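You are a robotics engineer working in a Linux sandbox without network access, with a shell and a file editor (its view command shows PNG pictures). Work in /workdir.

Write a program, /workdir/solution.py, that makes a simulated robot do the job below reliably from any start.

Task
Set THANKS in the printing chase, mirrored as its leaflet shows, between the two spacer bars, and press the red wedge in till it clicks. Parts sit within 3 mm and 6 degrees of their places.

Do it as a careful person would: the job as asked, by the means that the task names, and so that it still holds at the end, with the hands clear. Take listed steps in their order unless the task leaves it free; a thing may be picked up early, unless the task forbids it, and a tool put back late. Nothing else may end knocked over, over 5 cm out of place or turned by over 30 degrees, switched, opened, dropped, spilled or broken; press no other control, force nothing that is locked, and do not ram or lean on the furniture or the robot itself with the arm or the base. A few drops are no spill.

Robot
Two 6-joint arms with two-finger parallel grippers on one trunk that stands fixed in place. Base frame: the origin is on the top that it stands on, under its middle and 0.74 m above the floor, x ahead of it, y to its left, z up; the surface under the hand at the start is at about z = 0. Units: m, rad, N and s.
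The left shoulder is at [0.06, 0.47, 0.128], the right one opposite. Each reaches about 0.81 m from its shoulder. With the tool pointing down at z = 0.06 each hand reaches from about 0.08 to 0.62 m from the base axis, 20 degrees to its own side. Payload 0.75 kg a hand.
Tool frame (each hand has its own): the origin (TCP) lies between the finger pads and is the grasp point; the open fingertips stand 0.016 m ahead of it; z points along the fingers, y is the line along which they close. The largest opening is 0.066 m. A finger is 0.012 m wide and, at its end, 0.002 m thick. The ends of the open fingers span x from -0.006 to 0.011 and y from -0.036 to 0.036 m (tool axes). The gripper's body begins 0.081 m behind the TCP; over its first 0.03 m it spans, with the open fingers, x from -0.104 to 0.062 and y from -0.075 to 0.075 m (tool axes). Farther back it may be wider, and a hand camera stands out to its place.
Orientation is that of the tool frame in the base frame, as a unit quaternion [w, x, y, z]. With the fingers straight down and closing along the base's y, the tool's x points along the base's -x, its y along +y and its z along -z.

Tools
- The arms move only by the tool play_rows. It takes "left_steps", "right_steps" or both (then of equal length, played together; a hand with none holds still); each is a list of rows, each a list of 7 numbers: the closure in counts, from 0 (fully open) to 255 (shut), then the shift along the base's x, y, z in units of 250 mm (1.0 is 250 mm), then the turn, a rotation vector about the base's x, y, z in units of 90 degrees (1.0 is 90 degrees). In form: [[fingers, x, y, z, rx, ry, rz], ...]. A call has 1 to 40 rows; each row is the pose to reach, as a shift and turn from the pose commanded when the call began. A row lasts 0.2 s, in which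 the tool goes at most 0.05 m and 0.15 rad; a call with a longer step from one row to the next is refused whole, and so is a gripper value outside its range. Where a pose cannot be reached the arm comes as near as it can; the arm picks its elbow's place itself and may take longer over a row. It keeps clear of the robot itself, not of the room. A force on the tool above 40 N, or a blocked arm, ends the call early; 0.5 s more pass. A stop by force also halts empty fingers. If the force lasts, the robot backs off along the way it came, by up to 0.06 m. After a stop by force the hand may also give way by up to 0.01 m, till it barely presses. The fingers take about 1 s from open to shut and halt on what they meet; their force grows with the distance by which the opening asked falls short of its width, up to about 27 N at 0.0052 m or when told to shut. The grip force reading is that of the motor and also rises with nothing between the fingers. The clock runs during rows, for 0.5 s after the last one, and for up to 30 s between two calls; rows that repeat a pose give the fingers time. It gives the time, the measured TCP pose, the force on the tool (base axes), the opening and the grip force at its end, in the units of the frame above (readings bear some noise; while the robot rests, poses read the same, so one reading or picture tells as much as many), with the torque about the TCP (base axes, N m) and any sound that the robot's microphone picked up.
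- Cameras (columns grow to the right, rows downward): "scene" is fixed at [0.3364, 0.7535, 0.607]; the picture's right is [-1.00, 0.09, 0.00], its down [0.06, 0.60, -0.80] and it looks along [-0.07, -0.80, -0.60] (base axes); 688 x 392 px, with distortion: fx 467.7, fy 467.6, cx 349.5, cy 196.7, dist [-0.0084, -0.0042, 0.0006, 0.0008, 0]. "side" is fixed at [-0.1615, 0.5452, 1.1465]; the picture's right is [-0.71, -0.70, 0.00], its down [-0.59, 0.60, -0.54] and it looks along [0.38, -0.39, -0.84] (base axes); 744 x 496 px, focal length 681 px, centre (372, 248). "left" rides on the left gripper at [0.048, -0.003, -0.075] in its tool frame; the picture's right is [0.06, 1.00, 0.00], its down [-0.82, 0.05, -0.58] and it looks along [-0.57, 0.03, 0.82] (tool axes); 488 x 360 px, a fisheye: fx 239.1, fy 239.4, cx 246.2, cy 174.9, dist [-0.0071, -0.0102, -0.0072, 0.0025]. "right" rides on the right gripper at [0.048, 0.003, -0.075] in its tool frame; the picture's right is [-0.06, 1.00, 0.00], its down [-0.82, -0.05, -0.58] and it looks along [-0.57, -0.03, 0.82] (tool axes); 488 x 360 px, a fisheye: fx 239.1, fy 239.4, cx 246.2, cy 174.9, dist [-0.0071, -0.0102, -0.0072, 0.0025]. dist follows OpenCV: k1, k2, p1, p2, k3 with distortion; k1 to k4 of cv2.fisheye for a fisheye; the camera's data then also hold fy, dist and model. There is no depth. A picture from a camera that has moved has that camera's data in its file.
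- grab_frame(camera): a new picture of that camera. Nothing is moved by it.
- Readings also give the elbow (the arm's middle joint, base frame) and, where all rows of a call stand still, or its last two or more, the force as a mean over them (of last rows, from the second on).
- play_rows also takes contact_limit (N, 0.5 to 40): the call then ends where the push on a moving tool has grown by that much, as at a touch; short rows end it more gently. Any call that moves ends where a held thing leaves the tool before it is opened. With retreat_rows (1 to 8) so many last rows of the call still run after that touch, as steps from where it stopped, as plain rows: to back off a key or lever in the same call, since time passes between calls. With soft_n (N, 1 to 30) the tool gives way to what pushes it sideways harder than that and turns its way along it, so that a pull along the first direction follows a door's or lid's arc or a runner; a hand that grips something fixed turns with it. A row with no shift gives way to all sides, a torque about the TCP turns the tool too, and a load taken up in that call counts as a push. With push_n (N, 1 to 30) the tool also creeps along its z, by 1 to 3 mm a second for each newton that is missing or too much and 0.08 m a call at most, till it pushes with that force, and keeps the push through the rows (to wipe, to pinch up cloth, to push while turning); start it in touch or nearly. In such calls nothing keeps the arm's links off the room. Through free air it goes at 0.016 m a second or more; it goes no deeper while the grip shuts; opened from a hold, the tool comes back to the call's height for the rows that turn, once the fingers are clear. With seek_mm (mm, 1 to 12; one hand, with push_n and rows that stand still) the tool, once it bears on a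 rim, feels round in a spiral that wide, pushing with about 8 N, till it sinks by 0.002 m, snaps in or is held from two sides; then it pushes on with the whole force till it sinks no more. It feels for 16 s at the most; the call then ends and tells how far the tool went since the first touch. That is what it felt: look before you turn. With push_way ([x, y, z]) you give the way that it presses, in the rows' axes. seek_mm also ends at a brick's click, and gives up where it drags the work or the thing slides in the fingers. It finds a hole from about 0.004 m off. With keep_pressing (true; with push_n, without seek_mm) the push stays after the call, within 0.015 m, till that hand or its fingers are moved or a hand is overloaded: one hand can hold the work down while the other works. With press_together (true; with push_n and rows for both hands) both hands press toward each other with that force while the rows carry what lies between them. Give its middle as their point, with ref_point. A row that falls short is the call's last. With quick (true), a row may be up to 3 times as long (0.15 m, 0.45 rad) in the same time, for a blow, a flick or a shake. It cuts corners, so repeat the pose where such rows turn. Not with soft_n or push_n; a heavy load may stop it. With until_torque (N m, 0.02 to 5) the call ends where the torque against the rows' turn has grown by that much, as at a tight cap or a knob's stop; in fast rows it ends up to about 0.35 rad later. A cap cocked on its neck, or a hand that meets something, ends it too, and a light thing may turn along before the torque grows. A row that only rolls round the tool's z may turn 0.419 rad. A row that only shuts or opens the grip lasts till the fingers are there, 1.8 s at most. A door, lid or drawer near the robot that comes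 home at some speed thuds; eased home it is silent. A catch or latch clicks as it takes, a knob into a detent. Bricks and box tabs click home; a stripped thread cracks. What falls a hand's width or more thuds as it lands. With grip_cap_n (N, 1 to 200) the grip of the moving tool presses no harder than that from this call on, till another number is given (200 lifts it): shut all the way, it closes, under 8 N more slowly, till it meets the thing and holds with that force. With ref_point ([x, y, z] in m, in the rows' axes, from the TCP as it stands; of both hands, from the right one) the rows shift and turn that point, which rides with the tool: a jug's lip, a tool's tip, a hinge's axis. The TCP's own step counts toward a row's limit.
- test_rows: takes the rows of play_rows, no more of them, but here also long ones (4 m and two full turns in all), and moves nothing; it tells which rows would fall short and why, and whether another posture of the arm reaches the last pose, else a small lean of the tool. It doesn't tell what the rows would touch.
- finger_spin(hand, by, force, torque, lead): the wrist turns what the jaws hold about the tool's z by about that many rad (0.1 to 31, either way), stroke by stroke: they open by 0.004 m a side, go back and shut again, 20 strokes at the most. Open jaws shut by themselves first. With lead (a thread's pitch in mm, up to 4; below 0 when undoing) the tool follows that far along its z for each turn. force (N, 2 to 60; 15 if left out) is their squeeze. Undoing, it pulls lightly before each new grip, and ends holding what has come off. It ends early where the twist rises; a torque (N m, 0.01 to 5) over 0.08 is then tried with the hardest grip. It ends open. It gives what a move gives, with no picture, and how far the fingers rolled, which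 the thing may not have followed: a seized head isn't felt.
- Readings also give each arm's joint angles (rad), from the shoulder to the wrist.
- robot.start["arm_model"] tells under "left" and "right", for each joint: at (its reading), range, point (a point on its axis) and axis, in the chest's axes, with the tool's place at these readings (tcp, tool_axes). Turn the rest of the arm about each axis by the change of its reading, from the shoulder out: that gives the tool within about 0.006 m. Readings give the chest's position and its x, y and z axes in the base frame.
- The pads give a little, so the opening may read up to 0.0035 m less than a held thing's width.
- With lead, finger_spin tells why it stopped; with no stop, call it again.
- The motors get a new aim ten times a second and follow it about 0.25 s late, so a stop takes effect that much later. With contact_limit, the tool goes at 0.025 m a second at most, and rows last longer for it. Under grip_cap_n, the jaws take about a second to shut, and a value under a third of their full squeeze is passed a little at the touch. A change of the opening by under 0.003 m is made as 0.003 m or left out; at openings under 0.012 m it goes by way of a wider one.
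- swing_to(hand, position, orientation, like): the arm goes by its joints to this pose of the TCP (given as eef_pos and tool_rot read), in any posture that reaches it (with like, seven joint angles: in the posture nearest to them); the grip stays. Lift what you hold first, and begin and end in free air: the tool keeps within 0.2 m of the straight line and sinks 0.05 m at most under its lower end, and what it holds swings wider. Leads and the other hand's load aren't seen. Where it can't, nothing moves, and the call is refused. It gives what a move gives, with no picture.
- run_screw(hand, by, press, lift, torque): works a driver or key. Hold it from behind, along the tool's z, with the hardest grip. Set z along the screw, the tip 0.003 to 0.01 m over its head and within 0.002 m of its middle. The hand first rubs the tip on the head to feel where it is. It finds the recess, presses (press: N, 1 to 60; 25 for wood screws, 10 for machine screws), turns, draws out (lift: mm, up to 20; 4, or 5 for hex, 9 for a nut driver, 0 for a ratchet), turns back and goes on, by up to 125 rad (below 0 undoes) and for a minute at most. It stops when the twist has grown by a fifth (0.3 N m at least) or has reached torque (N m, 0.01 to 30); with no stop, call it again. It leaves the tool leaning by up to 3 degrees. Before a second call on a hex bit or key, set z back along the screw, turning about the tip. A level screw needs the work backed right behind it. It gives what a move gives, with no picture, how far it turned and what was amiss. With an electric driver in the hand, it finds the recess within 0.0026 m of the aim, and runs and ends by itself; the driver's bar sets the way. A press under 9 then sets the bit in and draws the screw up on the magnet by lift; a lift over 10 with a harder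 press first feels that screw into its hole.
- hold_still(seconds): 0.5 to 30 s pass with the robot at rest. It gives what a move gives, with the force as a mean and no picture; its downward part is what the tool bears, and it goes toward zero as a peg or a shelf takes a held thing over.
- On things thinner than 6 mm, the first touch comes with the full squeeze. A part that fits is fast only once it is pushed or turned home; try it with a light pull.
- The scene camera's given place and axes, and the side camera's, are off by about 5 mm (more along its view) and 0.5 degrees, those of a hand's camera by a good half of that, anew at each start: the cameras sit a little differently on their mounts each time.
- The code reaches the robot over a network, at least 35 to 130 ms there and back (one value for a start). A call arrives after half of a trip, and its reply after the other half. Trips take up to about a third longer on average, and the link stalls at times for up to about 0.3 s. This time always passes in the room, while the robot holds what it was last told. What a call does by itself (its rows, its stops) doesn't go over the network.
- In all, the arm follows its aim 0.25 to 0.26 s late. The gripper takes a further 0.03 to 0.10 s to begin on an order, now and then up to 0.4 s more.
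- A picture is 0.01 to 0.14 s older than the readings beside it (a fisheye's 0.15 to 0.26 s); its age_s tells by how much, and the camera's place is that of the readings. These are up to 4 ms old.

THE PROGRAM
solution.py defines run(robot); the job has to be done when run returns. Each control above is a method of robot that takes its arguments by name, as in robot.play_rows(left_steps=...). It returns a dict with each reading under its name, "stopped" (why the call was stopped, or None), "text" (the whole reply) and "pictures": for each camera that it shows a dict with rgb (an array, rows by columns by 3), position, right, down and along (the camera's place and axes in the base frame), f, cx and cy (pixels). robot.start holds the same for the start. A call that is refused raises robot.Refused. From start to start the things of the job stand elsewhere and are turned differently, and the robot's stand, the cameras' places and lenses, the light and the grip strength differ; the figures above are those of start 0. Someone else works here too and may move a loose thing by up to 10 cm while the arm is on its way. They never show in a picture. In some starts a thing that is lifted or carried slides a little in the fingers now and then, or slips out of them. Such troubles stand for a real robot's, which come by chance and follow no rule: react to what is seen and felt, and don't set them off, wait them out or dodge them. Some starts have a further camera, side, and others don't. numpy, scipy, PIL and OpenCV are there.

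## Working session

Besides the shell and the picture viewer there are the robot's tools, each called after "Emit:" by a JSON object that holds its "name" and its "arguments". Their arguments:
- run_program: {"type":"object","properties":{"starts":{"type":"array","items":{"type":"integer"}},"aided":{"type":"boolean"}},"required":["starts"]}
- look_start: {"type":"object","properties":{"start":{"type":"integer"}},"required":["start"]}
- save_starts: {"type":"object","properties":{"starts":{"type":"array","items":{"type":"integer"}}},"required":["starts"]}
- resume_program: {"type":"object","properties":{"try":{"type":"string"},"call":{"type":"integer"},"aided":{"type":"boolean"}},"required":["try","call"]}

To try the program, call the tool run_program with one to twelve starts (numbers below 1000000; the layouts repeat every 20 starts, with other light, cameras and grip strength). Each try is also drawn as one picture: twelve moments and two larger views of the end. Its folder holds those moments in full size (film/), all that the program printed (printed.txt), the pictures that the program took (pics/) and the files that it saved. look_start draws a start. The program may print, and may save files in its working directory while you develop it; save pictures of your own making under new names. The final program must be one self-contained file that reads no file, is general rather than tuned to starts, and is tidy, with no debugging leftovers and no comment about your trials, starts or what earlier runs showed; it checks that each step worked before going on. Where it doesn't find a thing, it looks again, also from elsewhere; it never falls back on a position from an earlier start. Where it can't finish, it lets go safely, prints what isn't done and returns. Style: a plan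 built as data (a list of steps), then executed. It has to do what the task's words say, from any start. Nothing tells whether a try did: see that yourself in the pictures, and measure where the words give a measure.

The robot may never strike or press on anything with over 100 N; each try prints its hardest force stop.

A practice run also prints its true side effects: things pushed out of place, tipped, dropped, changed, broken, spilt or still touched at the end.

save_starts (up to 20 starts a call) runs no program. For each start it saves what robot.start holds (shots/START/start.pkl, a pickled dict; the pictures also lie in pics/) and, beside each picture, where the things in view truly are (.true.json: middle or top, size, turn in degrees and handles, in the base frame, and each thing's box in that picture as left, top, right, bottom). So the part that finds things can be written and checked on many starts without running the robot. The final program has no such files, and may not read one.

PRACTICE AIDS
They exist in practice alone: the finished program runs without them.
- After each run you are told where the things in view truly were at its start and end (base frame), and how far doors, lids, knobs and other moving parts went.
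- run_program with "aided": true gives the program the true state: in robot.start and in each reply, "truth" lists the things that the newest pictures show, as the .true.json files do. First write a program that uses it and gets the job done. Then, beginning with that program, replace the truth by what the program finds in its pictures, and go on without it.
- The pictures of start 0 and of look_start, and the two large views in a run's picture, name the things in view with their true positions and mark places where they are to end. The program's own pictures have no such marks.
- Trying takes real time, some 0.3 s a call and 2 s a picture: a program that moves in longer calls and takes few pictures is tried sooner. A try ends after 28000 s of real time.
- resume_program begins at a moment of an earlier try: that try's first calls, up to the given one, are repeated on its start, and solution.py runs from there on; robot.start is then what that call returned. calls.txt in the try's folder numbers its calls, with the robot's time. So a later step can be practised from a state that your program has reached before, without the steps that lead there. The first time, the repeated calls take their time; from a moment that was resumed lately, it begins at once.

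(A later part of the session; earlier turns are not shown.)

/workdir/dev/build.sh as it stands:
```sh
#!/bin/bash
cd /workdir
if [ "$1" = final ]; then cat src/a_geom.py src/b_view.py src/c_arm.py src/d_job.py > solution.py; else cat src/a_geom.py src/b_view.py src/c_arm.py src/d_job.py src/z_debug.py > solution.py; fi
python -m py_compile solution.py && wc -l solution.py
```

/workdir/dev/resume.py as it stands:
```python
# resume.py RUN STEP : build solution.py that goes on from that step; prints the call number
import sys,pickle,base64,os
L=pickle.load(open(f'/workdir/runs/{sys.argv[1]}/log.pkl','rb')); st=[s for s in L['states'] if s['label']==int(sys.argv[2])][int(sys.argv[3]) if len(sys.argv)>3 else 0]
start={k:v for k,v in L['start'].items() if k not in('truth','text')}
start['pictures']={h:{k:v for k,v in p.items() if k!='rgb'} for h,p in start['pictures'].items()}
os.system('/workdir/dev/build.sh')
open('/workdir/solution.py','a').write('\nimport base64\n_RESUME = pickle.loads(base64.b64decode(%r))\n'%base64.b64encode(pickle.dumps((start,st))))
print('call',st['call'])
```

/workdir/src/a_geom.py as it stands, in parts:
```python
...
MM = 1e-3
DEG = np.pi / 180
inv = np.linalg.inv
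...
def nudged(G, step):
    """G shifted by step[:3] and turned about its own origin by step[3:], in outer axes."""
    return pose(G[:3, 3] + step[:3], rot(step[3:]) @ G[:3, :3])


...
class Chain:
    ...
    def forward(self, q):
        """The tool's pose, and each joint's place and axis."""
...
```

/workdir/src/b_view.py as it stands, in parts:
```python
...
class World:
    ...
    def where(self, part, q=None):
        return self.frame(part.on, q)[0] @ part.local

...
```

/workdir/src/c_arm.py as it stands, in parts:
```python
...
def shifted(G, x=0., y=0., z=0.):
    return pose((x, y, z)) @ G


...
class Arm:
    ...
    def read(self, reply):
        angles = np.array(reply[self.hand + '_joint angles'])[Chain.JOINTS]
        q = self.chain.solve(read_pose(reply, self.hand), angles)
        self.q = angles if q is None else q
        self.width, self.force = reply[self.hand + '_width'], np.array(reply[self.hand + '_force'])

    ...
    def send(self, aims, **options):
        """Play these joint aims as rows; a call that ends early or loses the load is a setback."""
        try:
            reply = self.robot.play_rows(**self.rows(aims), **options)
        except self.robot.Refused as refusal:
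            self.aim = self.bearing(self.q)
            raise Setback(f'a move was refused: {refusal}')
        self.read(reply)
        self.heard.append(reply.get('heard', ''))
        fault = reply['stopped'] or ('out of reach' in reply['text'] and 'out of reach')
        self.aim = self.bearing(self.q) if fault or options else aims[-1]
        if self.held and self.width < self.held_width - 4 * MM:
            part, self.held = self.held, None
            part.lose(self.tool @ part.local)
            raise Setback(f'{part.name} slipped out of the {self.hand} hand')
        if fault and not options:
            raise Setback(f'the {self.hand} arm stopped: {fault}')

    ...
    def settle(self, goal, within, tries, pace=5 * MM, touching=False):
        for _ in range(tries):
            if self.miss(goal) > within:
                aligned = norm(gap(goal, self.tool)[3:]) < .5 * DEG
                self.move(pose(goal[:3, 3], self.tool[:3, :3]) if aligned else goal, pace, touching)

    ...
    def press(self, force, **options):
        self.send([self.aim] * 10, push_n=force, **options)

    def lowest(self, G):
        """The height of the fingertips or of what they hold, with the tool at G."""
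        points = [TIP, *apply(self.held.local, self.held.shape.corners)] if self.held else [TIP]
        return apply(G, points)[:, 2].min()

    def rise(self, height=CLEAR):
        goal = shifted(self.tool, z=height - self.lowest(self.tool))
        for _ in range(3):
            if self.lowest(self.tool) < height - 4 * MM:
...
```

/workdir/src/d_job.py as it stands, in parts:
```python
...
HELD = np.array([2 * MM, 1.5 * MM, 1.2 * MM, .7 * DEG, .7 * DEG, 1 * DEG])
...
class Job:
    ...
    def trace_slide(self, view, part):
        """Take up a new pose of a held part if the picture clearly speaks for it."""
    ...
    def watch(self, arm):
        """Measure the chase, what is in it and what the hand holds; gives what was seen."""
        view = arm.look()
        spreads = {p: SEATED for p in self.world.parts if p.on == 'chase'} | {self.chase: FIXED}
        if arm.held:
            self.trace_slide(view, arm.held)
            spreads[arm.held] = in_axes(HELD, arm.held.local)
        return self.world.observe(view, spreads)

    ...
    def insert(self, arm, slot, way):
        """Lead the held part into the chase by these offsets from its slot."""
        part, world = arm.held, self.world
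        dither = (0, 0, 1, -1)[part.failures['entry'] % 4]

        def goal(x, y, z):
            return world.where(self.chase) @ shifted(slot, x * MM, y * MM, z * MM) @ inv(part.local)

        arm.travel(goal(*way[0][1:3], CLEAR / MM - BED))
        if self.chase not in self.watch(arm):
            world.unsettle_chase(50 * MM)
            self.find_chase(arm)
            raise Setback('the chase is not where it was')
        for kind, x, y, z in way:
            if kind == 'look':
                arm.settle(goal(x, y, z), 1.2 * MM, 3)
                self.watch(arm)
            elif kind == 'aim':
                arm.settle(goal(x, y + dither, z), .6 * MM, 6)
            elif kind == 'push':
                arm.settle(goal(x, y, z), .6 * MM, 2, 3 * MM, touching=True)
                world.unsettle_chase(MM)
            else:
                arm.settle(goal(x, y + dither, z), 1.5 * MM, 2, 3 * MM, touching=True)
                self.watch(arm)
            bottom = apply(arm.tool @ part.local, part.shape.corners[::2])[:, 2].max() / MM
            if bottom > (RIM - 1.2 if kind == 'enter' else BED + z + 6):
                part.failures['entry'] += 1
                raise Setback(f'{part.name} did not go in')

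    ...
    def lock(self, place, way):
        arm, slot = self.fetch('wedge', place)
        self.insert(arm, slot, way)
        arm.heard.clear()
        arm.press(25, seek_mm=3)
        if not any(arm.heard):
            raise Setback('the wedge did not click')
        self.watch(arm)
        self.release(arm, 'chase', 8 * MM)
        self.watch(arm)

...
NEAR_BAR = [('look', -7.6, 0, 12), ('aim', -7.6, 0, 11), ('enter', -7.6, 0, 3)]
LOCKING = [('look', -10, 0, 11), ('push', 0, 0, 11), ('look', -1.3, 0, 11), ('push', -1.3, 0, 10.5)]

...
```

```bash
cd /workdir; for r in 018_start8 018_start19 019_start0 019_start1 019_start2 019_start4 019_start9; do echo $r; awk "/> insert \('wedge'/{p=1} p" runs/$r/dbg.txt | grep -E "truth|still|SETBACK" | sed -E 's/.*t b\([^)]*\) //; s/ chase.*//; s/spa\(3[0-9] [^)]*\) ?//; s/ +/ /g' | uniq | cut -c1-70 | head -16 | tr '\n' '|'; echo; done; grep -h "still 255 {}" runs/01[89]_*/dbg.txt | awk '{print $6}' | sort -n | uniq -c | tr '\n' ' '
```

```text
018_start8
spa(-23 1 20 y90 t0) loc(-43 2 67 y-90 t1)|spa(-23 1 20 y90 t0) loc(-43 -5 41 y-91 t8)|spa(-23 1 20 y90 t0) loc(-43 -4 42 y-91 t8)|spa(-23 1 20 y90 t0) loc(-43 -3 42 y-91 t8)|spa(-18 1 20 y89 t0) loc(-35 0 41 y-91 t8)|spa(-18 1 20 y89 t0) loc(-35 -2 41 y-91 t8)|spa(-16 1 20 y90 t0) loc(-34 1 41 y-91 t7)|spa(-16 1 20 y90 t0) loc(-34 -1 42 y-91 t7)|spa(-16 1 20 y90 t0) loc(-34 -4 40 y-91 t8)|spa(-16 1 20 y90 t0) loc(-34 -3 40 y-91 t8)|spa(-16 1 20 y90 t0) loc(-34 -3 41 y-91 t8)|spa(-16 1 20 y90 t0) loc(-34 0 29 y-90 t0)| c506 still 255 {'push_n': 25, 'seek_mm': 3} w 13.0 (307.0 -81.9 52.8 |spa(-16 1 20 y90 t0) loc(-34 0 29 y-90 t0)| c508 still 174 {} w 20.9 (307.1 -81.9 52.6 y-90.0 t5.0) [0.2 1.6 0.5]|spa(-16 1 20 y90 t0) loc(-34 0 29 y-90 t0)|
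018_start19
spa(-22 -1 20 y89 t0) loc(-40 -3 64 y90 t1)|spa(-22 -1 20 y89 t0) loc(-39 -1 43 y89 t1)|spa(-22 -1 20 y89 t0) loc(-41 -2 40 y89 t1)|spa(-22 -1 20 y89 t0) loc(-42 -3 40 y89 t1)|spa(-17 -1 20 y90 t0) loc(-34 -5 42 y89 t3)|spa(-16 -1 20 y90 t0) loc(-34 -5 42 y89 t3)|spa(-16 -1 20 y90 t0) loc(-34 -4 42 y89 t3)|spa(-16 -1 20 y90 t0) loc(-34 -4 42 y90 t3)|spa(-16 -1 20 y90 t0) loc(-34 1 41 y88 t9)|spa(-16 -1 20 y90 t0) loc(-34 1 41 y89 t9)|spa(-16 -1 20 y90 t0) loc(-34 1 42 y89 t10)|spa(-16 0 20 y90 t0) loc(-34 1 42 y88 t10)|spa(-16 0 20 y90 t0) loc(-34 2 41 y88 t9)|spa(-16 0 20 y90 t0) loc(-35 1 31 y90 t5)| c426 still 255 {'push_n': 25, 'seek_mm': 3} w 13.0 (304.1 -81.8 53.6 |!! SETBACK the wedge did not click|
019_start0
spa(-23 0 20 y89 t0)|spa(-23 0 20 y89 t0) loc(-42 0 65 y-90 t1)|spa(-23 0 20 y89 t0) loc(-42 1 44 y-90 t1)|spa(-23 0 20 y89 t0) loc(-42 -1 41 y-90 t1)|spa(-18 0 20 y90 t0) loc(-35 -1 38 y-90 t4)|spa(-18 0 20 y90 t0) loc(-35 -1 41 y-90 t4)|spa(-17 0 20 y90 t0) loc(-36 -2 40 y-90 t3)|spa(-17 0 20 y90 t0) loc(-35 -1 39 y-90 t4)|spa(-17 0 20 y90 t0) loc(-35 -2 38 y-90 t4)|spa(-16 0 20 y90 t0) loc(-34 -2 40 y-91 t4)|spa(-16 0 20 y90 t0) loc(-34 1 40 y-91 t4)|spa(-16 0 20 y90 t0) loc(-34 3 33 y-90 t9)| c356 still 255 {'push_n': 25, 'seek_mm': 3} w 12.9 (308.0 16.2 59.6 y|!! SETBACK the wedge did not click|spa(-18 0 21 y90 t12) loc(-33 -3 47 y-91 t7)|spa(-16 0 20 y90 t0) loc(-29 -3 51 y-91 t8)|
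019_start1
spa(-24 1 20 y90 t0)|spa(-24 1 20 y90 t0) loc(-42 -2 65 y90 t0)|spa(-24 1 20 y90 t0) loc(-42 0 43 y90 t0)|spa(-24 1 20 y90 t0) loc(-43 0 42 y90 t0)|spa(-24 1 20 y90 t0) loc(-42 -1 40 y89 t0)|spa(-17 1 20 y89 t0) loc(-34 -3 39 y89 t0)|spa(-17 1 20 y90 t0) loc(-34 -2 39 y89 t0)|spa(-17 1 20 y90 t0) loc(-34 -3 39 y89 t0)|spa(-16 1 20 y90 t0) loc(-34 -3 42 y89 t5)|spa(-16 1 20 y90 t0) loc(-34 -2 42 y89 t5)|spa(-17 1 20 y90 t0) loc(-34 1 31 y90 t4)| c402 still 255 {'push_n': 25, 'seek_mm': 3} w 12.7 (298.7 19.3 53.0 y|!! SETBACK the wedge did not click|spa(-19 0 22 y90 t52) loc(-27 -2 49 y90 t4)|spa(-18 0 19 y90 t90) loc(-26 -3 54 y90 t4)|spa(-18 0 19 y90 t90) loc(-28 -2 55 y89 t4)|
019_start2
spa(-23 0 20 y90 t0)|spa(-23 0 20 y90 t0) loc(-41 -3 65 y90 t0)|spa(-23 0 20 y90 t0) loc(-41 -1 44 y90 t0)|spa(-23 0 20 y90 t0) loc(-43 -2 42 y90 t0)|spa(-20 1 20 y90 t0) loc(-37 -2 39 y90 t0)|spa(-19 1 20 y90 t0) loc(-36 -2 39 y90 t0)|spa(-19 1 20 y90 t0) loc(-36 -1 39 y90 t0)|spa(-18 1 20 y90 t0) loc(-35 -3 39 y90 t1)|spa(-18 1 20 y90 t0) loc(-36 -4 40 y90 t1)|spa(-17 1 20 y90 t0) loc(-34 1 30 y91 t2)| c367 still 255 {'push_n': 25, 'seek_mm': 3} w 12.8 (305.8 20.0 55.7 y|!! SETBACK the wedge did not click|spa(-17 1 20 y90 t0) loc(-68 9 46 y93 t2)|spa(-17 1 20 y90 t0) loc(-58 9 50 y92 t2)|spa(-17 1 20 y90 t0) loc(-49 7 58 y92 t3)|spa(-17 1 20 y90 t0) loc(-51 0 59 y90 t1)|
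019_start4
spa(-22 1 20 y89 t0) loc(-39 -4 63 y90 t1)|spa(-22 1 20 y89 t0) loc(-40 -2 43 y90 t0)|spa(-22 1 20 y89 t0) loc(-41 -1 42 y90 t1)|spa(-22 1 20 y89 t0) loc(-41 -2 42 y90 t1)|spa(-17 0 20 y90 t0) loc(-34 -2 40 y90 t1)|spa(-16 0 20 y90 t0) loc(-34 -2 39 y90 t1)|spa(-16 0 20 y90 t0) loc(-34 -2 40 y90 t1)|spa(-16 0 20 y90 t0) loc(-34 0 29 y90 t0)| c363 still 255 {'push_n': 25, 'seek_mm': 3} w 12.8 (308.3 -32.3 52.6 |spa(-16 0 20 y90 t0) loc(-34 0 29 y90 t0)| c365 still 175 {} w 20.8 (309.1 -31.3 52.5 y-89.7 t0.3) [1.3 2.9 0.4]|spa(-16 0 20 y90 t0) loc(-34 0 29 y90 t0)| c367 still 0 {} w 66.0 (308.3 -32.6 64.8 y-89.7 t0.2) [-0.2 -0.6 -3.2|spa(-16 0 20 y90 t0) loc(-34 0 29 y90 t0)|
019_start9
spa(-23 2 24 y90 t3)|spa(-23 2 24 y90 t3) loc(-41 1 64 y90 t0)|spa(-23 2 24 y89 t3) loc(-40 0 43 y90 t1)|spa(-23 2 24 y89 t3) loc(-41 -1 42 y89 t1)|spa(-16 1 24 y90 t2) loc(-34 0 41 y89 t1)|spa(-16 1 24 y90 t2) loc(-34 1 41 y89 t1)|spa(-16 1 24 y90 t3) loc(-34 1 42 y89 t1)|spa(-16 1 24 y90 t3) loc(-34 1 43 y89 t1)|spa(-16 1 24 y90 t2) loc(-34 1 42 y89 t1)|spa(-16 1 24 y90 t2) loc(-34 0 42 y89 t1)|spa(-17 1 20 y90 t0) loc(-34 0 29 y90 t0)| c465 still 255 {'push_n': 25, 'seek_mm': 3} w 13.0 (302.6 -39.0 52.2 |spa(-17 1 20 y90 t0) loc(-34 0 29 y90 t0)| c467 still 174 {} w 20.8 (304.6 -39.7 52.5 y-90.9 t1.6) [1. 1.4 0.4]|spa(-17 1 20 y90 t0) loc(-34 0 29 y90 t0)| c470 still 0 {} w 65.5 (303.5 -40.6 63.9 y-91.1 t1.3) [ 0.4 -0.2 -3.2|
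      6 0.0       9 12.7      13 12.8       3 12.9       7 13.0       1 18.7       1 18.8      25 38.7      17 38.8      40 38.9       8 39.0       1 42.8       1 50.8 
```

```bash
cd /workdir; for r in 019_start2 019_start0; do echo $r; awk "/> insert \('wedge'/{p=1} p" runs/$r/dbg.txt | sed -E 's/.*truth.*t b\([^)]*\) /   T /; s/ chase \[.*//; s/[SKNAHT] [01]\.[0-9]+\/[0-9]+ \([^)]*\) \| //g; s/ +/ /g; s/HELD.*//' | uniq | cut -c1-230 | head -34; done
```

```text
019_start2
> insert ('wedge', 'right')
 T spa(37 1 20 y90 t0) spa(-23 0 20 y90 t0)
 c354 mv r 13 (319.0 -130.6 87.2 y-137.8 t0.2) err [-0.12 -1.14 -2.29] [ 0.1 0.17 -0.16] F [-4.3 -6.8 -1.1] w 12.8 
 T spa(37 1 20 y90 t0) spa(-23 0 20 y90 t0) loc(-41 -3 65 y90 t0)
 c355 mv r 16 (300.1 15.4 90.0 y-90.2 t0.4) err [ 1.98 -1.09 0.57] [-0.13 0.26 -0.15] F [ -5.2 -12. -2.1] w 12.8 
 T spa(37 1 20 y90 t0) spa(-23 0 20 y90 t0) loc(-41 -3 65 y90 t0)
 c356 v69 wedge 0.97/60 (3.9 0.1 43.7 y-0.2 t0.4) =(-41.4 -2.2 46.3 y-89.8 t0.2)
 c356 v69 bar 0.80/76 (-22.7 0.6 12.0 y89.8 t0.1) | bar 1.00/59 (39.2 -0.2 10.3 y90.4 t0.8) | chase 0.89/155 [340.43 12.06 -0.13] | wedge 0.97/60 (3.9 0.1 43.7 y-0.2 t0.4) =(-41.1 -1.9 47.0 y-89.8 t0.2)
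 T spa(37 1 20 y90 t0) spa(-23 0 20 y90 t0) loc(-41 -1 44 y90 t0)
 c357 mv r 5 (300.7 18.4 69.1 y-90.0 t0.2) err [2.58 2.09 2.45] [ 0.29 -0.47 0.24] F [1.7 2. 1.7] w 12.8 
 T spa(37 1 20 y90 t0) spa(-23 0 20 y90 t0) loc(-43 -2 42 y90 t0)
 c358 mv r 1 (298.2 17.3 67.5 y-90.5 t0.1) err [0.06 1.05 0.78] [ 0.25 -0.16 -0.09] F [ 5.9 9.6 -0.9] w 12.8 
 T spa(37 1 20 y90 t0) spa(-23 0 20 y90 t0) loc(-43 -2 42 y90 t0)
 c359 v70 wedge 0.82/57 (4.7 -0.3 42.5 y-0.3 t0.5) =(-42.7 -0.9 25.0 y-90.0 t0.3)
 c359 v70 bar 0.73/95 (-22.5 0.6 11.9 y89.7 t0.2) | bar 1.00/53 (39.5 -0.2 10.3 y90.4 t0.8) | chase 0.61/146 [340.42 12.15 -0.18] | wedge 0.82/57 (4.6 -0.3 42.6 y-0.3 t0.5) =(-42.7 -1.2 25.0 y-90.0 t0.3)
 T spa(37 1 20 y90 t0) spa(-20 1 20 y90 t0) loc(-37 -2 39 y90 t0)
 c360 mv r 4 (304.8 17.2 64.7 y-90.3 t0.5) err [-3.04 0.09 -0.78] [-0.24 0.29 0.16] F [ -6.9 -12.1 -1. ] w 12.8 
 T spa(37 1 20 y90 t0) spa(-19 1 20 y90 t0) loc(-36 -2 39 y90 t0)
 c361 mv r 2 (305.2 17.2 64.6 y-90.3 t0.4) err [-2.63 0.09 -0.89] [ 0.08 -0.08 -0.01] F [-5.9 -8.1 -1.1] w 12.8 
 T spa(37 1 20 y90 t0) spa(-19 1 20 y90 t0) loc(-36 -2 39 y90 t0)
 c362 mv r 1 (305.3 17.4 64.5 y-90.3 t0.3) err [-1.22 0.28 -1. ] [ 0.08 -0.08 -0.01] F [-4.2 -7.4 -0.2] w 12.8 
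 T spa(37 1 20 y90 t0) spa(-19 1 20 y90 t0) loc(-36 -1 39 y90 t0)
 c363 mv r 1 (305.4 17.5 64.5 y-90.3 t0.3) err [-1.12 0.38 -1. ] [0. 0. 0.] F [-3.7 -7.7 -1. ] w 12.8 
 T spa(37 1 20 y90 t0) spa(-19 1 20 y90 t0) loc(-36 -1 39 y90 t0)
 c364 v71 wedge 0.61/54 (6.3 -0.3 40.7 y-0.5 t0.5) =(-35.2 -2.4 24.1 y-89.7 t0.2)
 c364 v71 wedge 0.76/38 (4.6 0.1 45.5 y-0.4 t3.2) =(-35.6 -0.7 19.3 y-89.8 t3.1)
 c364 v71 wedge 0.86/51 (3.5 0.3 44.3 y-0.3 t0.3) =(-35.8 0.4 20.4 y-89.9 t0.1)
 c364 v71 bar 0.18/77 (-24.2 1.2 11.9 y89.0 t0.2) | bar 0.95/44 (39.4 -0.2 10.3 y90.4 t0.8) | chase 0.67/144 [340.46 12.15 -0.21] | wedge 0.87/55 (3.6 0.3 44.1 y-0.1 t0.3) =(-35.8 0.2 20.8 y-90.1 t0.1)
 c364 v71 bar 1.00/44 (39.4 -0.2 10.3 y90.4 t0.8) | chase 0.72/145 [340.52 12.11 -0.19] | wedge 0.86/56 (3.6 0.3 44.1 y-0.1 t0.3) =(-35.8 0.3 20.8 y-90.1 t0.0)
 T spa(37 1 20 y90 t0) spa(-18 1 20 y90 t0) loc(-35 -3 39 y90 t1)
 c365 mv r 1 (306.1 16.3 64.6 y-90.3 t0.6) err [-0.98 0.44 -1.97] [-0.2 0.17 0.07] F [ -5. -10.1 -0.6] w 12.8 
 T spa(37 1 20 y90 t0) spa(-18 1 20 y90 t0) loc(-36 -4 40 y90 t1)
 c366 mv r 1 (306.0 15.6 65.4 y-90.3 t0.9) err [-1.12 -0.35 -1.23] [-0.23 0.25 0.02] F [ -6.5 -11. -2. ] w 12.8 
 !! c367 play_rows None {'the right tool went since the first touch': [-0.0018, 0.0001, -0.0001]}
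019_start0
> insert ('wedge', 'right')
 T spa(37 0 20 y90 t0) spa(-23 0 20 y89 t0)
 c342 mv r 13 (330.2 -127.0 90.0 y-41.7 t0.6) err [ 0.16 -1.42 -0.31] [-0.36 0.14 -0.33] F [-3.5 -6. -1.6] w 12.9 
 T spa(37 0 20 y90 t0) spa(-23 0 20 y89 t0) loc(-42 0 65 y-90 t1)
 c343 mv r 18 (299.9 15.2 90.5 y-89.6 t0.2) err [0.14 0.52 0.27] [-0.12 -0.07 -0.03] F [ -5. -11.1 -2. ] w 12.9 
 T spa(37 0 20 y90 t0) spa(-23 0 20 y89 t0) loc(-42 0 65 y-90 t1)
 c344 v70 wedge 0.66/56 (4.0 0.1 45.7 y-0.3 t0.2) =(-41.6 -0.6 45.0 y-89.6 t0.1)
 c344 v70 bar 1.00/58 (39.2 -0.5 10.1 y90.1 t0.7) | bar 0.79/70 (-21.9 0.3 11.9 y89.1 t0.1) | chase 0.92/149 [341.96 10.41 0.35] | wedge 0.68/56 (4.0 0.2 45.7 y-0.3 t0.2) =(-41.7 0.0 45.5 y-89.6 t0.0)
 T spa(37 0 20 y90 t0) spa(-23 0 20 y89 t0) loc(-42 1 44 y-90 t1)
 c345 mv r 5 (299.2 17.1 70.9 y-89.5 t0.2) err [-0.48 2.86 2.16] [ 0.28 -0.04 0.03] F [ 1.4 -0.8 1.8] w 12.9 
 T spa(37 0 20 y90 t0) spa(-23 0 20 y89 t0) loc(-42 -1 41 y-90 t1)
 c346 mv r 1 (299.3 15.3 67.2 y-89.4 t0.3) err [-0.36 1.07 -1.56] [-0.13 -0.08 0.49] F [ 6.2 12.1 -1. ] w 12.9 
 T spa(37 0 20 y90 t0) spa(-23 0 20 y89 t0) loc(-42 -1 41 y-90 t1)
 c347 v71 wedge 0.60/58 (3.2 -0.0 43.2 y-0.8 t0.3) =(-41.8 0.1 24.0 y-89.0 t0.5)
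 c347 v71 wedge 0.84/64 (4.8 -0.6 42.1 y-0.3 t3.4) =(-41.3 -1.4 25.1 y-89.5 t3.7)
 c347 v71 bar 1.00/44 (39.5 -0.5 10.1 y90.2 t0.7) | bar 0.72/78 (-21.9 0.4 11.8 y89.0 t0.1) | chase 0.63/135 [342.05 10.49 0.31] | wedge 0.81/63 (4.8 -0.9 42.1 y0.1 t3.4) =(-41.3 -1.7 25.2 y-89.8 t3.7)
 T spa(37 0 20 y90 t0) spa(-18 0 20 y90 t0) loc(-35 -1 38 y-90 t4)
 c348 mv r 4 (306.7 13.3 64.1 y-89.6 t3.1) err [-2.22 0.74 -1.22] [-0.34 -0.11 0. ] F [ 4.9 10.5 -0.7] w 12.9 
 T spa(37 0 20 y90 t0) spa(-18 0 20 y90 t0) loc(-35 -1 41 y-90 t4)
 c349 mv r 1 (307.0 13.2 67.5 y-89.7 t3.0) err [-1.91 0.64 2.17] [-0.08 0.08 -0.01] F [-1.2 -1. -3.4] w 12.9 
 T spa(37 0 20 y90 t0) spa(-17 0 20 y90 t0) loc(-36 -2 40 y-90 t3)
 c350 mv r 1 (305.8 12.3 66.4 y-89.7 t2.9) err [-1.8 -0.27 1.04] [-0.16 0.16 0.01] F [ 2.4 4.1 -2.1] w 12.9 
 T spa(37 0 20 y90 t0) spa(-17 0 20 y90 t0) loc(-35 -1 39 y-90 t4)
 c351 mv r 1 (306.2 12.8 65.4 y-89.6 t3.2) err [-1.41 0.24 0.08] [-0.26 -0.03 0. ] F [ 5.4 11.5 -1.1] w 12.9 
 T spa(37 0 20 y90 t0) spa(-17 0 20 y90 t0) loc(-35 -2 38 y-90 t4)
 c352 mv r 1 (305.9 12.6 64.9 y-89.6 t3.2) err [-1.71 0.05 -0.42] [0. 0. 0.] F [-4.4 -7.6 -1.1] w 12.9 
 T spa(37 0 20 y90 t0) spa(-17 0 20 y90 t0) loc(-35 -2 38 y-90 t4)
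 c353 v72 wedge 0.74/62 (4.7 -0.3 42.3 y-1.0 t3.5) =(-35.2 -1.5 22.3 y-88.9 t0.4)
 c353 v72 bar 1.00/41 (39.5 -0.5 10.1 y90.2 t0.7) | bar 0.31/70 (-21.5 0.8 11.9 y85.4 t0.1) | chase 0.75/135 [342. 10.8 0.23] | wedge 0.74/62 (4.7 -0.3 42.3 y-1.0 t3.6) =(-35.1 -1.9 22.5 y-88.8 t0.5)
 c353 v72 bar 1.00/41 (39.5 -0.5 10.1 y90.2 t0.7) | chase 0.75/136 [342.04 10.77 0.27] | wedge 0.74/62 (4.7 -0.3 42.3 y-1.0 t3.5) =(-35.2 -1.8 22.4 y-88.9 t0.5)
 T spa(38 0 20 y90 t0) spa(-16 0 20 y90 t0) loc(-34 -2 40 y-91 t4)
 c354 mv r 1 (307.8 11.9 66.4 y-90.3 t3.4) err [-0.57 -0.89 1.46] [-0.18 -0.04 0.46] F [-6.2 -9.2 -1.3] w 12.9 
 T spa(38 0 20 y90 t0) spa(-16 0 20 y90 t0) loc(-34 1 40 y-91 t4)
 c355 mv r 1 (308.1 15.0 66.5 y-90.6 t4.0) err [-0.32 2.22 1.51] [ 0.65 -0.16 -0.33] F [-0.9 1.9 1.2] w 12.9 
```

```bash
cd /workdir; for r in runs/01[3-9]*; do echo -n "$r: "; grep -h " truth " $r/dbg.txt 2>/dev/null | sed -E 's/.* chase //' | uniq | tr '\n' ' ' | cut -c1-200; echo; done; for r in 019_start2; do awk "/c367 play_rows/{p=1} p" runs/$r/dbg.txt | grep -v truth | sed -E 's/[SKNAHT] [01]\.[0-9]+\/[0-9]+ \([^)]*\) \| //g; s/ +/ /g; s/HELD.*//' | cut -c1-330 | head -8; done; grep -h -B1 -A1 "seek_mm" runs/019_start[0149]/dbg.txt | grep -v truth | cut -c1-330
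```

```text
runs/013_start19: 
runs/014_start19: [0.34, -0.09, 0.01] -90.0 

runs/015_start0: [0.34, 0.01, 0.01] -90.0 

runs/015_start1: [0.34, 0.01, 0.01] -90.0 

runs/015_start19: [0.34, -0.09, 0.01] -90.0 

runs/015_start3: [0.34, 0.01, 0.01] -90.0 

runs/016_start19: [0.34, -0.09, 0.01] -90.0 

runs/016_start3: [0.34, 0.01, 0.01] -90.0 

runs/017_start19: 
runs/018_start19: [0.34, -0.09, 0.01] -90.0 

runs/018_start8: [0.34, -0.09, 0.01] -90.0 

runs/019_start0: [0.34, 0.01, 0.01] -90.0 

runs/019_start1: [0.34, 0.01, 0.01] -90.0 

runs/019_start2: [0.34, 0.01, 0.01] -90.0 

runs/019_start4: [0.34, -0.04, 0.01] -90.0 

runs/019_start5: [0.34, 0.01, 0.01] -90.0 

runs/019_start6: [0.34, -0.09, 0.01] -90.0 

runs/019_start7: [0.34, -0.09, 0.01] -90.0 

runs/019_start9: [0.34, -0.04, 0.01] -90.0 

 !! c367 play_rows None {'the right tool went since the first touch': [-0.0018, 0.0001, -0.0001]}
 c367 still 255 {'push_n': 25, 'seek_mm': 3} w 12.8 (305.8 20.0 55.7 y-89.1 t2.0) [ 3.3 -10. 10.9]
!! SETBACK the wedge did not click
>> step 12 lock ((-32.6, 0),) call 367
> insert ('wedge', 'right')
 c368 mv r 5 (272.5 29.1 71.6 y-86.3 t1.6) err [-33.34 9.04 -19.12] [-1.78 2.59 2.79] F [-1.7 -3.6 -4.5] w 13.0 
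 c369 mv r 5 (282.3 28.7 76.1 y-87.0 t0.9) err [-23.51 8.6 -14.56] [-1.1 1.77 2.08] F [ 2.1 5.6 -2.4] w 13.0 
 c370 mv r 4 (290.8 26.3 83.9 y-87.7 t1.1) err [-15.01 6.23 -6.77] [-0.35 0.86 1.45] F [ 4.2 9.1 -2. ] w 13.0 
   c356 still 255 {'push_n': 25, 'seek_mm': 3} w 12.9 (308.0 16.2 59.6 y-90.3 t5.5) [-4.9 -4.4  5.8]
!! SETBACK the wedge did not click
--
   c374 still 255 {'push_n': 25, 'seek_mm': 3} w 12.9 (307.1 14.9 54.6 y-89.7 t5.1) [-2.8 -3.1 -2.1]
--
   c402 still 255 {'push_n': 25, 'seek_mm': 3} w 12.7 (298.7 19.3 53.0 y-89.0 t4.6) [-6.7 -9.2 13.4]
!! SETBACK the wedge did not click
--
   c449 still 255 {'push_n': 25, 'seek_mm': 3} w 12.7 (298.2 5.3 58.7 y91.2 t2.0) [-5.9  7.8  8.7]
!! SETBACK the wedge did not click
--
   c496 still 255 {'push_n': 25, 'seek_mm': 3} w 12.9 (297.4 -0.4 60.4 y91.1 t4.1) [  6.1 -12.3   8.6]
!! SETBACK the wedge did not click
--
   c509 still 255 {'push_n': 25, 'seek_mm': 3} w 12.9 (297.7 7.1 58.5 y91.7 t3.7) [  3.5 -11.2   8.4]
!! SETBACK the wedge did not click
--
   c363 still 255 {'push_n': 25, 'seek_mm': 3} w 12.8 (308.3 -32.3 52.6 y-89.7 t0.5) [-0.7  0.1  0.3]
--
   c465 still 255 {'push_n': 25, 'seek_mm': 3} w 13.0 (302.6 -39.0 52.2 y-90.6 t1.5) [0.7 1.3 1.9]
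```

```bash
cd /workdir; cp -r src src_v2; python - <<'EOF'
import re
p='/workdir/src/d_job.py'; s=open(p).read()
s=s.replace('''        def goal(x, y, z):
            return world.where(self.chase) @ shifted(slot, x * MM, y * MM, z * MM) @ inv(part.local)
''','''        def goal(x, y, z, tilt=0):
            step = np.array([x * MM, y * MM, z * MM, tilt * DEG, 0, 0])
            return world.where(self.chase) @ nudged(slot, step) @ inv(part.local)
''')
s=s.replace('''        for kind, x, y, z in way:
''','''        for kind, x, y, z, *tilt in way:
''')
s=s.replace("goal(x, y, z), .6 * MM, 2, 3 * MM","goal(x, y, z, *tilt), .6 * MM, 2, 3 * MM")
s=s.replace("arm.settle(goal(x, y, z), 1.2 * MM, 3)","arm.settle(goal(x, y, z, *tilt), 1.2 * MM, 3)")
s=s.replace("arm.press(25, seek_mm=3)","arm.press(25)")
s=s.replace('''        if arm.held:
            self.trace_slide(view, arm.held)
''','''        if arm.held:
            if arm.held.name != 'wedge':
                self.trace_slide(view, arm.held)
''')
s=s.replace("LOCKING = [('look', -10, 0, 11), ('push', 0, 0, 11), ('look', -1.3, 0, 11), ('push', -1.3, 0, 10.5)]",
"LOCKING = [('look', -10, 0, 11), ('push', 6, 0, 11), ('push', 4, 4, 13, 7), ('push', 4, 4, 6.5, 7),\n           ('push', 3, -6, 6.5, 7), ('enter', 1, -4, 0)]")
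open(p,'w').write(s)
p='/workdir/src/c_arm.py'; s=open(p).read()
s=s.replace('''        self.send([self.aim] * 10, push_n=force, **options)
''','''        self.send([self.aim] * 10, push_n=force, **options)
        G = self.chain.forward(self.aim)[0]
        x, y, z, w = Rotation.from_matrix(G[:3, :3]).as_quat()
        try:
            reply = self.robot.swing_to(hand=self.hand, position=G[:3, 3].tolist(), orientation=[w, x, y, z], like=np.insert(self.aim, 2, 0).tolist())
            self.read(reply)
            print(reply['text'][:900])
        except self.robot.Refused as e:
            print('refused', e)
''')
s=s.replace("        self.read(reply)\n        self.heard","        if options: print(reply['text'][:1200])\n        self.read(reply)\n        self.heard")
open(p,'w').write(s)
EOF
python dev/resume.py 019_start2 12; cat runs/019_start2/calls.txt | head -3; ls runs/019_start2 | head -3
```

```text
1316 solution.py
call 335
1 4.6 s play_rows
2 8.8 s play_rows
3 12.8 s play_rows
calls.txt
dbg.txt
film
```

Emit:
{"name": "resume_program", "arguments": {"try": "019_start2", "call": 335, "aided": true}}

```text
start 2: the program ran to its end; ended at 638 s after 59 calls; force stops 0; side effects: none; picture: runs/020_start2/film.png
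truly, at the start (base frame, m): letter s block middle [0.34, 0.321, 0.016], turned -92.0 degrees; letter k block middle [0.269, 0.321, 0.016], turned -87.0 degrees; letter n block middle [0.402, 0.214, 0.016], turned 30.0 degrees; letter a block middle [0.401, 0.298, 0.016], turned -22.0 degrees; letter h block middle [0.34, 0.26, 0.016], turned -87.0 degrees; letter t block middle [0.269, 0.199, 0.016], turned -88.0 degrees; spacer bar middle [0.344, -0.181, 0.012], turned -5.0 degrees; spacer bar middle [0.34, -0.227, 0.012], turned -5.0 degrees; locking wedge middle [0.336, -0.275, 0.021], turned -5.0 degrees; type tray middle [0.34, 0.26, 0.006], turned -90.0 degrees; letter r block middle [0.34, 0.199, 0.016], turned -94.0 degrees; printing chase middle [0.34, 0.01, 0.01], turned -90.0 degrees; letter e block middle [0.269, 0.26, 0.016], turned -94.0 degrees; spacer tray middle [0.34, -0.229, 0.006], turned -95.0 degrees; type leaflet middle [0.61, -0.015, 0.133], turned -92.0 degrees; folded cream t-shirt middle [0.305, -0.455, 0.031], turned -89.0 degrees
truly, at the end (base frame, m): letter s block middle [0.35, 0.084, 0.024], turned -90.0 degrees; letter k block middle [0.35, 0.056, 0.024], turned -90.0 degrees; letter n block middle [0.35, 0.025, 0.024], turned 90.0 degrees; letter a block middle [0.351, -0.004, 0.024], turned -90.0 degrees; letter h block middle [0.351, -0.034, 0.024], turned -90.0 degrees; letter t block middle [0.351, -0.062, 0.024], turned -90.0 degrees; spacer bar middle [0.378, 0.011, 0.02], turned 90.0 degrees; spacer bar middle [0.324, 0.011, 0.02], turned 90.0 degrees; locking wedge middle [0.306, 0.01, 0.029], turned 90.0 degrees; letter e block middle [0.269, 0.26, 0.016], turned -94.0 degrees; folded cream t-shirt middle [0.305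, -0.455, 0.031], turned -89.0 degrees; folded cream t-shirt middle [0.315, -0.451, 0.01], turned -91.0 degrees; type tray middle [0.34, 0.26, 0.006], turned -90.0 degrees; spacer tray middle [0.34, -0.229, 0.006], turned -95.0 degrees; letter r block middle [0.34, 0.199, 0.016], turned -94.0 degrees; printing chase middle [0.34, 0.01, 0.01], turned -90.0 degrees
wedge was missed
time_s: 624.5
left_eef_pos: [0.244, 0.3307, 0.1862]
left_tool_rot: [0.019, 0.698, 0.715, -0.028]
left_force: [0.7, 0.8, 0.3]
left_mean force: [-0.04, -0.05, 0.04]
left_torque: [-0.01, 0.0, 0.01]
left_width: 0.0659
left_finger_force: 0.1
left_joint angles: [0.595, -0.435, 0.0, 2.138, 0.061, 1.412, -0.962]
left_elbow: [-0.0001, 0.5099, 0.4251]
right_eef_pos: [0.3049, 0.0204, 0.0525]
right_tool_rot: [-0.032, 0.711, -0.702, 0.018]
right_force: [-4.3, -5.2, 28.1]
right_mean force: [-3.04, -2.47, 20.26]
right_torque: [-0.61, 0.37, 0.11]
right_width: 0.013
right_finger_force: 32.9
right_joint angles: [1.127, 0.73, 0.0, 1.044, -0.058, 1.321, -0.443]
right_elbow: [0.1647, -0.2488, 0.3119]
right joints allow a turn about the tool's z of: [3.491, -2.618]
chest position: [0.0002, -0.0001, 0.128]
chest axes: [[1.0, 0.0, 0.0003], [0.0, 1.0, 0.0], [-0.0003, 0.0, 1.0]]
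heard: snap
time_s: 625.3
left_eef_pos: [0.244, 0.3308, 0.1862]
left_tool_rot: [0.019, 0.698, 0.715, -0.028]
left_force: [-0.1, -0.2, 0.6]
left_torque: [0.02, -0.01, -0.01]
left_width: 0.0659
left_finger_force: 0.0
left_joint angles: [0.595, -0.435, 0.0, 2.138, 0.061, 1.412, -0.962]
left_elbow: [-0.0, 0.5109, 0.4251]
right_eef_pos: [0.3051, 0.0203, 0.0525]
right_tool_rot: [-0.032, 0.711, -0.703, 0.018]
right_force: [-1.8, -2.5, -2.9]
right_torque: [0.22, -0.12, -0.01]
right_width: 0.013
right_finger_force: 33.0
right_joint angles: [1.127, 0.73, 0.0, 1.044, -0.058, 1.321, -0.443]
right_elbow: [0.1647, -0.2488, 0.3119]
chest position: [0.0002, -0.0001, 0.128]
chest axes: [[1.0, 0.0, 0.0], [0.0, 1.0, 0.0], [0.0, 0.0, 1.0]]
```

```bash
cd /workdir; cat > dev/lockview.sh <<'EOF'
#!/bin/bash
awk "/${2:-> insert \\('wedge'}/{p=1} p" /workdir/runs/$1/dbg.txt | sed -E 's/.*truth.*t b\([^)]*\) /   T /; s/ chase \[.*//; s/[SKNAHT] [01]\.[0-9]+\/[0-9]+ \([^)]*\) \| //g; s/ +/ /g; s/HELD.*//; s/spa\(3[0-9] [^)]*\) ?//' | awk '/^ T /{if($0==l)next; l=$0} {print}' | cut -c1-${W:-170} | head -${3:-50}
EOF
chmod +x dev/lockview.sh; dev/lockview.sh 020_start2 "> pick" 75
```

```text
> pick ('wedge', '(336.7 -274.5 3.8 y174.6 t0.0)', 'right', '(-3.6 0.0 42.5 y0.0 t0.0)', 0.026, 0.2)
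 T spa(-23 0 20 y90 t0)
 c337 still 0 {} w 65.5 (315.6 -20.1 64.7 y-90.2 t0.4) [-0.4 0.8 -3.8]
 c338 mv r 14 (328.3 -146.7 77.6 y-137.6 t0.2) err [0.31 0.84 2.11] [ 0.06 -0.36 0.26] F [ 3. 4.6 -0.9] w 65.5 
 c339 mv r 13 (340.9 -273.3 87.5 y174.5 t0.3) err [0.61 1.6 1.15] [ 0.3 -0. -0.07] F [5.6 3.9 0.5] w 65.5 
 c340 v0 wedge 1.00/70 (337.6 -272.4 2.1 y174.6 t0.0)
 c341 still 155 {} w 25.6 (341.2 -274.6 88.2 y174.4 t0.6) [ 5.1 3.2 -0.8]
 c342 mv r 4 (340.7 -273.8 58.4 y174.4 t0.2) err [-0.56 -1.04 -1.24] [-0.09 0.2 -0.24] F [0.6 0.7 3.1] w 25.6 
 c343 v1 wedge 1.00/84 (339.3 -272.4 2.1 y174.7 t0.0)
 c344 mv r 1 (340.4 -273.8 55.0 y174.3 t0.6) err [-2.48 -1.05 -3.57] [-0.22 0.4 -0.02] F [-2.1 -3.4 1.3] w 25.6 
 c345 mv r 1 (340.3 -273.8 57.8 y174.4 t0.5) err [-2.62 -1.04 -0.75] [-0.29 0.38 -0.3 ] F [-0.7 -0.3 -4.5] w 25.6 
 c346 mv r 1 (341.3 -273.3 56.6 y174.5 t0.3) err [-1.57 -0.59 -1.98] [-0.19 0.25 -0.2 ] F [-5.1 -3.4 -0.3] w 25.6 
 c347 mv r 3 (344.9 -271.7 45.7 y174.8 t0.3) err [1.98 1.05 1.11] [-0.04 -0.03 0.37] F [0.3 0.8 2.1] w 25.6 
 c348 mv r 1 (345.0 -272.0 47.0 y174.9 t0.4) err [2.13 0.68 2.39] [ 0.3 -0.6 0.1] F [ 5.2 3.5 -1.1] w 25.6 
 c349 mv r 1 (344.1 -272.0 45.5 y174.8 t0.6) err [1.16 0.75 0.87] [ 0.09 -0.12 -0.13] F [ 5.7 3.2 -0.6] w 25.6 
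 c350 mv r 1 (342.8 -273.1 43.5 y174.8 t0.3) err [-0.05 -0.42 -1.14] [ 0.04 -0.28 0.13] F [0.3 0.4 2.1] w 25.6 
 c351 still 255 {} w 18.7 (342.0 -273.8 42.3 y174.7 t0.3) [-1.6 -1.5 2. ]
 c352 still 155 {} w 25.7 (341.9 -273.8 42.2 y174.7 t0.3) [-1.2 0.1 1.7]
!! SETBACK wedge was missed
>> step 12 lock ((-32.6, 0),) call 352
> locate wedge
 c353 mv r 3 (339.0 -275.2 59.5 y174.7 t0.5) err [-2.85 -1.38 -2.51] [0.01 0.28 0.04] F [ 0.1 -0.2 -4.1] w 25.7 
 c354 mv r 13 (328.6 -273.2 112.0 y-138.1 t0.6) err [-1.37 -1.18 -0.77] [-0.23 0.29 -0.47] F [-0.7 -0.7 -4.1] w 25.7 
 c355 mv r 13 (339.2 -269.1 166.3 y-89.6 t0.1) err [-0.13 -0.3 0.27] [0.06 0.1 0.36] F [-1. 0. -4.1] w 25.7 
 c356 still 0 {} w 65.9 (339.5 -269.5 167.4 y-89.6 t0.0) [-0.3 -0.1 -3.5]
 c357 v2 wedge 1.00/46 (335.6 -274.9 3.6 y174.6 t0.0)
> pick ('wedge', '(335.6 -274.9 3.6 y174.6 t0.0)', 'right', '(-3.6 0.0 42.5 y0.0 t0.0)', 0.026, 2.2)
 c359 still 0 {} w 65.9 (339.5 -268.5 168.0 y-89.7 t0.4) [-1. 0.1 -2.4]
 c360 mv r 13 (332.2 -270.4 128.5 y-137.2 t0.2) err [2.19 1.46 1.46] [-0.19 -0.11 0.34] F [ 0.6 -0.3 3.1] w 65.9 
 c361 mv r 13 (339.4 -273.2 85.7 y174.9 t0.1) err [ 0.26 2.02 -0.41] [-0.04 -0.09 0.37] F [0.9 0.8 2.7] w 65.9 
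 c362 v3 wedge 1.00/70 (337.5 -274.0 2.0 y174.7 t0.0)
 c363 still 155 {} w 25.7 (339.2 -274.0 85.5 y174.6 t0.2) [-0.9 1.2 3.3]
 c364 mv r 4 (341.1 -274.2 59.8 y174.5 t0.3) err [0.02 0.14 0.25] [-0.12 0.05 -0.12] F [1.2 1.7 3.1] w 25.7 
 c365 v4 wedge 0.95/85 (338.0 -273.8 2.3 y174.6 t0.0)
 c366 mv r 4 (340.9 -274.6 45.5 y174.6 t0.3) err [-0.68 -0.48 0.7 ] [-0.02 0.06 0.12] F [-0.2 1.5 1.9] w 25.7 
 c367 still 255 {} w 12.8 (341.6 -274.5 45.1 y174.6 t0.3) [0. 0.9 5.2]
 c368 mv r 6 (339.7 -276.8 88.6 y174.6 t0.2) err [-1.89 -2.34 -0.15] [0.13 0.11 0.05] F [-0.7 0.4 -4.7] w 12.8 
> insert ('wedge', 'right')
 c369 mv r 13 (319.8 -133.1 86.3 y-138.3 t0.4) err [ 0.81 -2.71 -2.51] [-0.27 0.22 -0.56] F [-3.7 -5.6 -0.6] w 12.8 
 T spa(-23 0 20 y90 t0) loc(-41 -2 65 y90 t0)
 c370 mv r 16 (300.1 15.7 89.6 y-90.2 t0.0) err [ 1.87 -0.23 0.8 ] [ 0.05 0.22 -0.03] F [-4.1 -7.5 -0.5] w 12.8 
 c371 v5 bar 0.76/74 (-22.8 0.6 12.0 y89.8 t0.1) | bar 1.00/59 (39.2 -0.2 10.3 y90.4 t0.8) | chase 0.92/154 [340.38 11.94 -0.13] | wedge 0.97/62 (2.7 0.4 42.6 y-0.8 t0.3)
 T spa(-23 0 20 y90 t0) loc(-41 -1 45 y89 t1)
 c372 mv r 5 (300.2 17.2 69.6 y-90.3 t0.5) err [2.04 2.31 4.06] [ 0.49 -0.28 0.57] F [2.5 2.7 2.4] w 12.8 
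 T spa(-23 0 20 y90 t0) loc(-43 -2 43 y89 t1)
 c373 mv r 2 (298.1 16.1 67.3 y-90.8 t0.2) err [-0.08 1.16 1.77] [ 0.15 -0.11 0.07] F [ 5.7 10.1 -0.4] w 12.8 
 c374 v6 bar 0.71/97 (-22.5 0.8 11.9 y89.7 t0.2) | bar 1.00/53 (39.5 -0.2 10.3 y90.5 t0.8) | chase 0.61/145 [340.4 12.04 -0.16] | wedge 0.83/58 (3.4 -0.0 41.6 y-0.4 t0.3)
 T spa(-16 1 20 y90 t0) loc(-34 -1 38 y89 t0)
 c375 mv r 6 (307.2 17.0 62.6 y-90.5 t0.1) err [-6.58 1.34 -1.95] [0.01 0.19 0.4 ] F [ -6.9 -12.2 -2. ] w 12.8 
 T spa(-16 1 20 y90 t0) loc(-34 -1 39 y90 t0)
 c376 mv r 3 (307.6 17.0 62.8 y-90.0 t0.3) err [-6.19 1.25 -1.8 ] [-0.05 0.25 0.5 ] F [ -8.2 -12.2 -1.8] w 12.8 
 T spa(-16 1 20 y90 t0) loc(-34 1 40 y90 t6)
 c377 mv r 4 (308.1 17.0 64.6 y-90.3 t6.6) err [-3.75 2.34 -2.11] [-0.06 0.12 0.3 ] F [ 5.2 11.8 -0.7] w 12.8 
 T spa(-17 1 20 y90 t0) loc(-34 0 40 y90 t6)
 c378 mv r 2 (307.9 15.5 64.8 y-90.4 t6.3) err [-3.91 0.86 -1.89] [-0.31 0.17 -0.06] F [-1.3 0.3 -2.6] w 12.8 
 T spa(-16 1 20 y90 t0) loc(-34 2 36 y90 t7)
 c379 mv r 3 (307.9 17.6 60.5 y-90.1 t7.1) err [-3.95 3. 0.25] [0.45 0.4 0.6 ] F [0.1 2.3 2.3] w 12.8 
 T spa(-16 1 20 y90 t0) loc(-34 1 34 y90 t7)
 c380 mv r 2 (308.0 16.5 58.4 y-90.3 t7.1) err [-3.84 1.91 -1.78] [0.36 0.33 0.33] F [0.8 3.7 2. ] w 12.8 
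 T spa(-16 1 20 y90 t0) loc(-35 -2 35 y90 t7)
 c381 mv r 5 (306.7 13.4 59.4 y-89.9 t7.8) err [-4.11 8.8 -0.79] [ 1.08 -0.14 0.71] F [ 7.4 18.8 -4. ] w 12.8 
 T spa(-17 1 20 y90 t0) loc(-35 -2 35 y90 t8)
 c382 mv r 4 (306.4 13.1 59.8 y-90.0 t8.0) err [-4.37 8.5 -0.42] [ 1.31 -0.39 0.59] F [ 4.4 12.1 -5.9] w 12.8 
 T spa(-17 1 20 y90 t0) loc(-35 0 31 y90 t1)
 c383 mv r 5 (305.9 17.1 55.1 y-90.0 t1.2) err [-2.87 5.34 1.51] [ 1.41 -0.4 0.61] F [-1.7 -6. -2.7] w 12.8 
 T spa(-17 1 20 y90 t0) loc(-34 0 31 y90 t1)
 c384 mv r 3 (306.2 17.1 55.1 y-90.2 t0.9) err [-2.6 5.41 1.49] [ 1.07 -0.39 0.39] F [-2.9 -5.5 -1.9] w 12.8 
 c385 v7 bar 0.38/66 (-25.4 1.0 11.9 y90.0 t0.2) | bar 0.93/45 (39.3 -0.2 10.3 y90.5 t0.8) | chase 0.71/129 [340.17 11.95 -0.24] | wedge 0.60/40 (4.1 -1.0 40.7 y-0.1 t0.3
 c385 v7 bar 0.93/45 (39.3 -0.2 10.3 y90.5 t0.8) | chase 0.77/146 [340.25 12.13 -0.26] | wedge 0.76/46 (4.5 -0.9 40.3 y-0.4 t0.1) =(-33.3 -0.5 14.6 y-89.6 t1.0)
 !! c386 play_rows None {'heard': 'snap'}
 T spa(-16 1 20 y90 t0) loc(-34 0 29 y90 t0)
 c386 still 255 {'push_n': 25} w 13.0 (306.7 18.0 53.1 y-90.2 t1.6) [-4.3 -5.2 28.1]
 c388 v8 bar 0.36/66 (-25.4 1.0 11.9 y90.0 t0.2) | bar 0.93/44 (39.4 -0.2 10.3 y90.5 t0.8) | chase 0.97/94 [340.35 12.18 -0.25] | wedge 0.78/40 (4.8 -0.8 40.0 y-0.2 t0.1)
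 c388 v8 bar 0.93/44 (39.3 -0.2 10.2 y90.5 t0.8) | chase 0.98/114 [340.41 12.18 -0.26] | wedge 0.83/41 (4.9 -0.8 39.8 y-0.2 t0.1) =(-33.0 0.3 13.3 y-89.9 t1.6)
> release (-33.0 0.3 13.3 y-89.9 t1.6)
```

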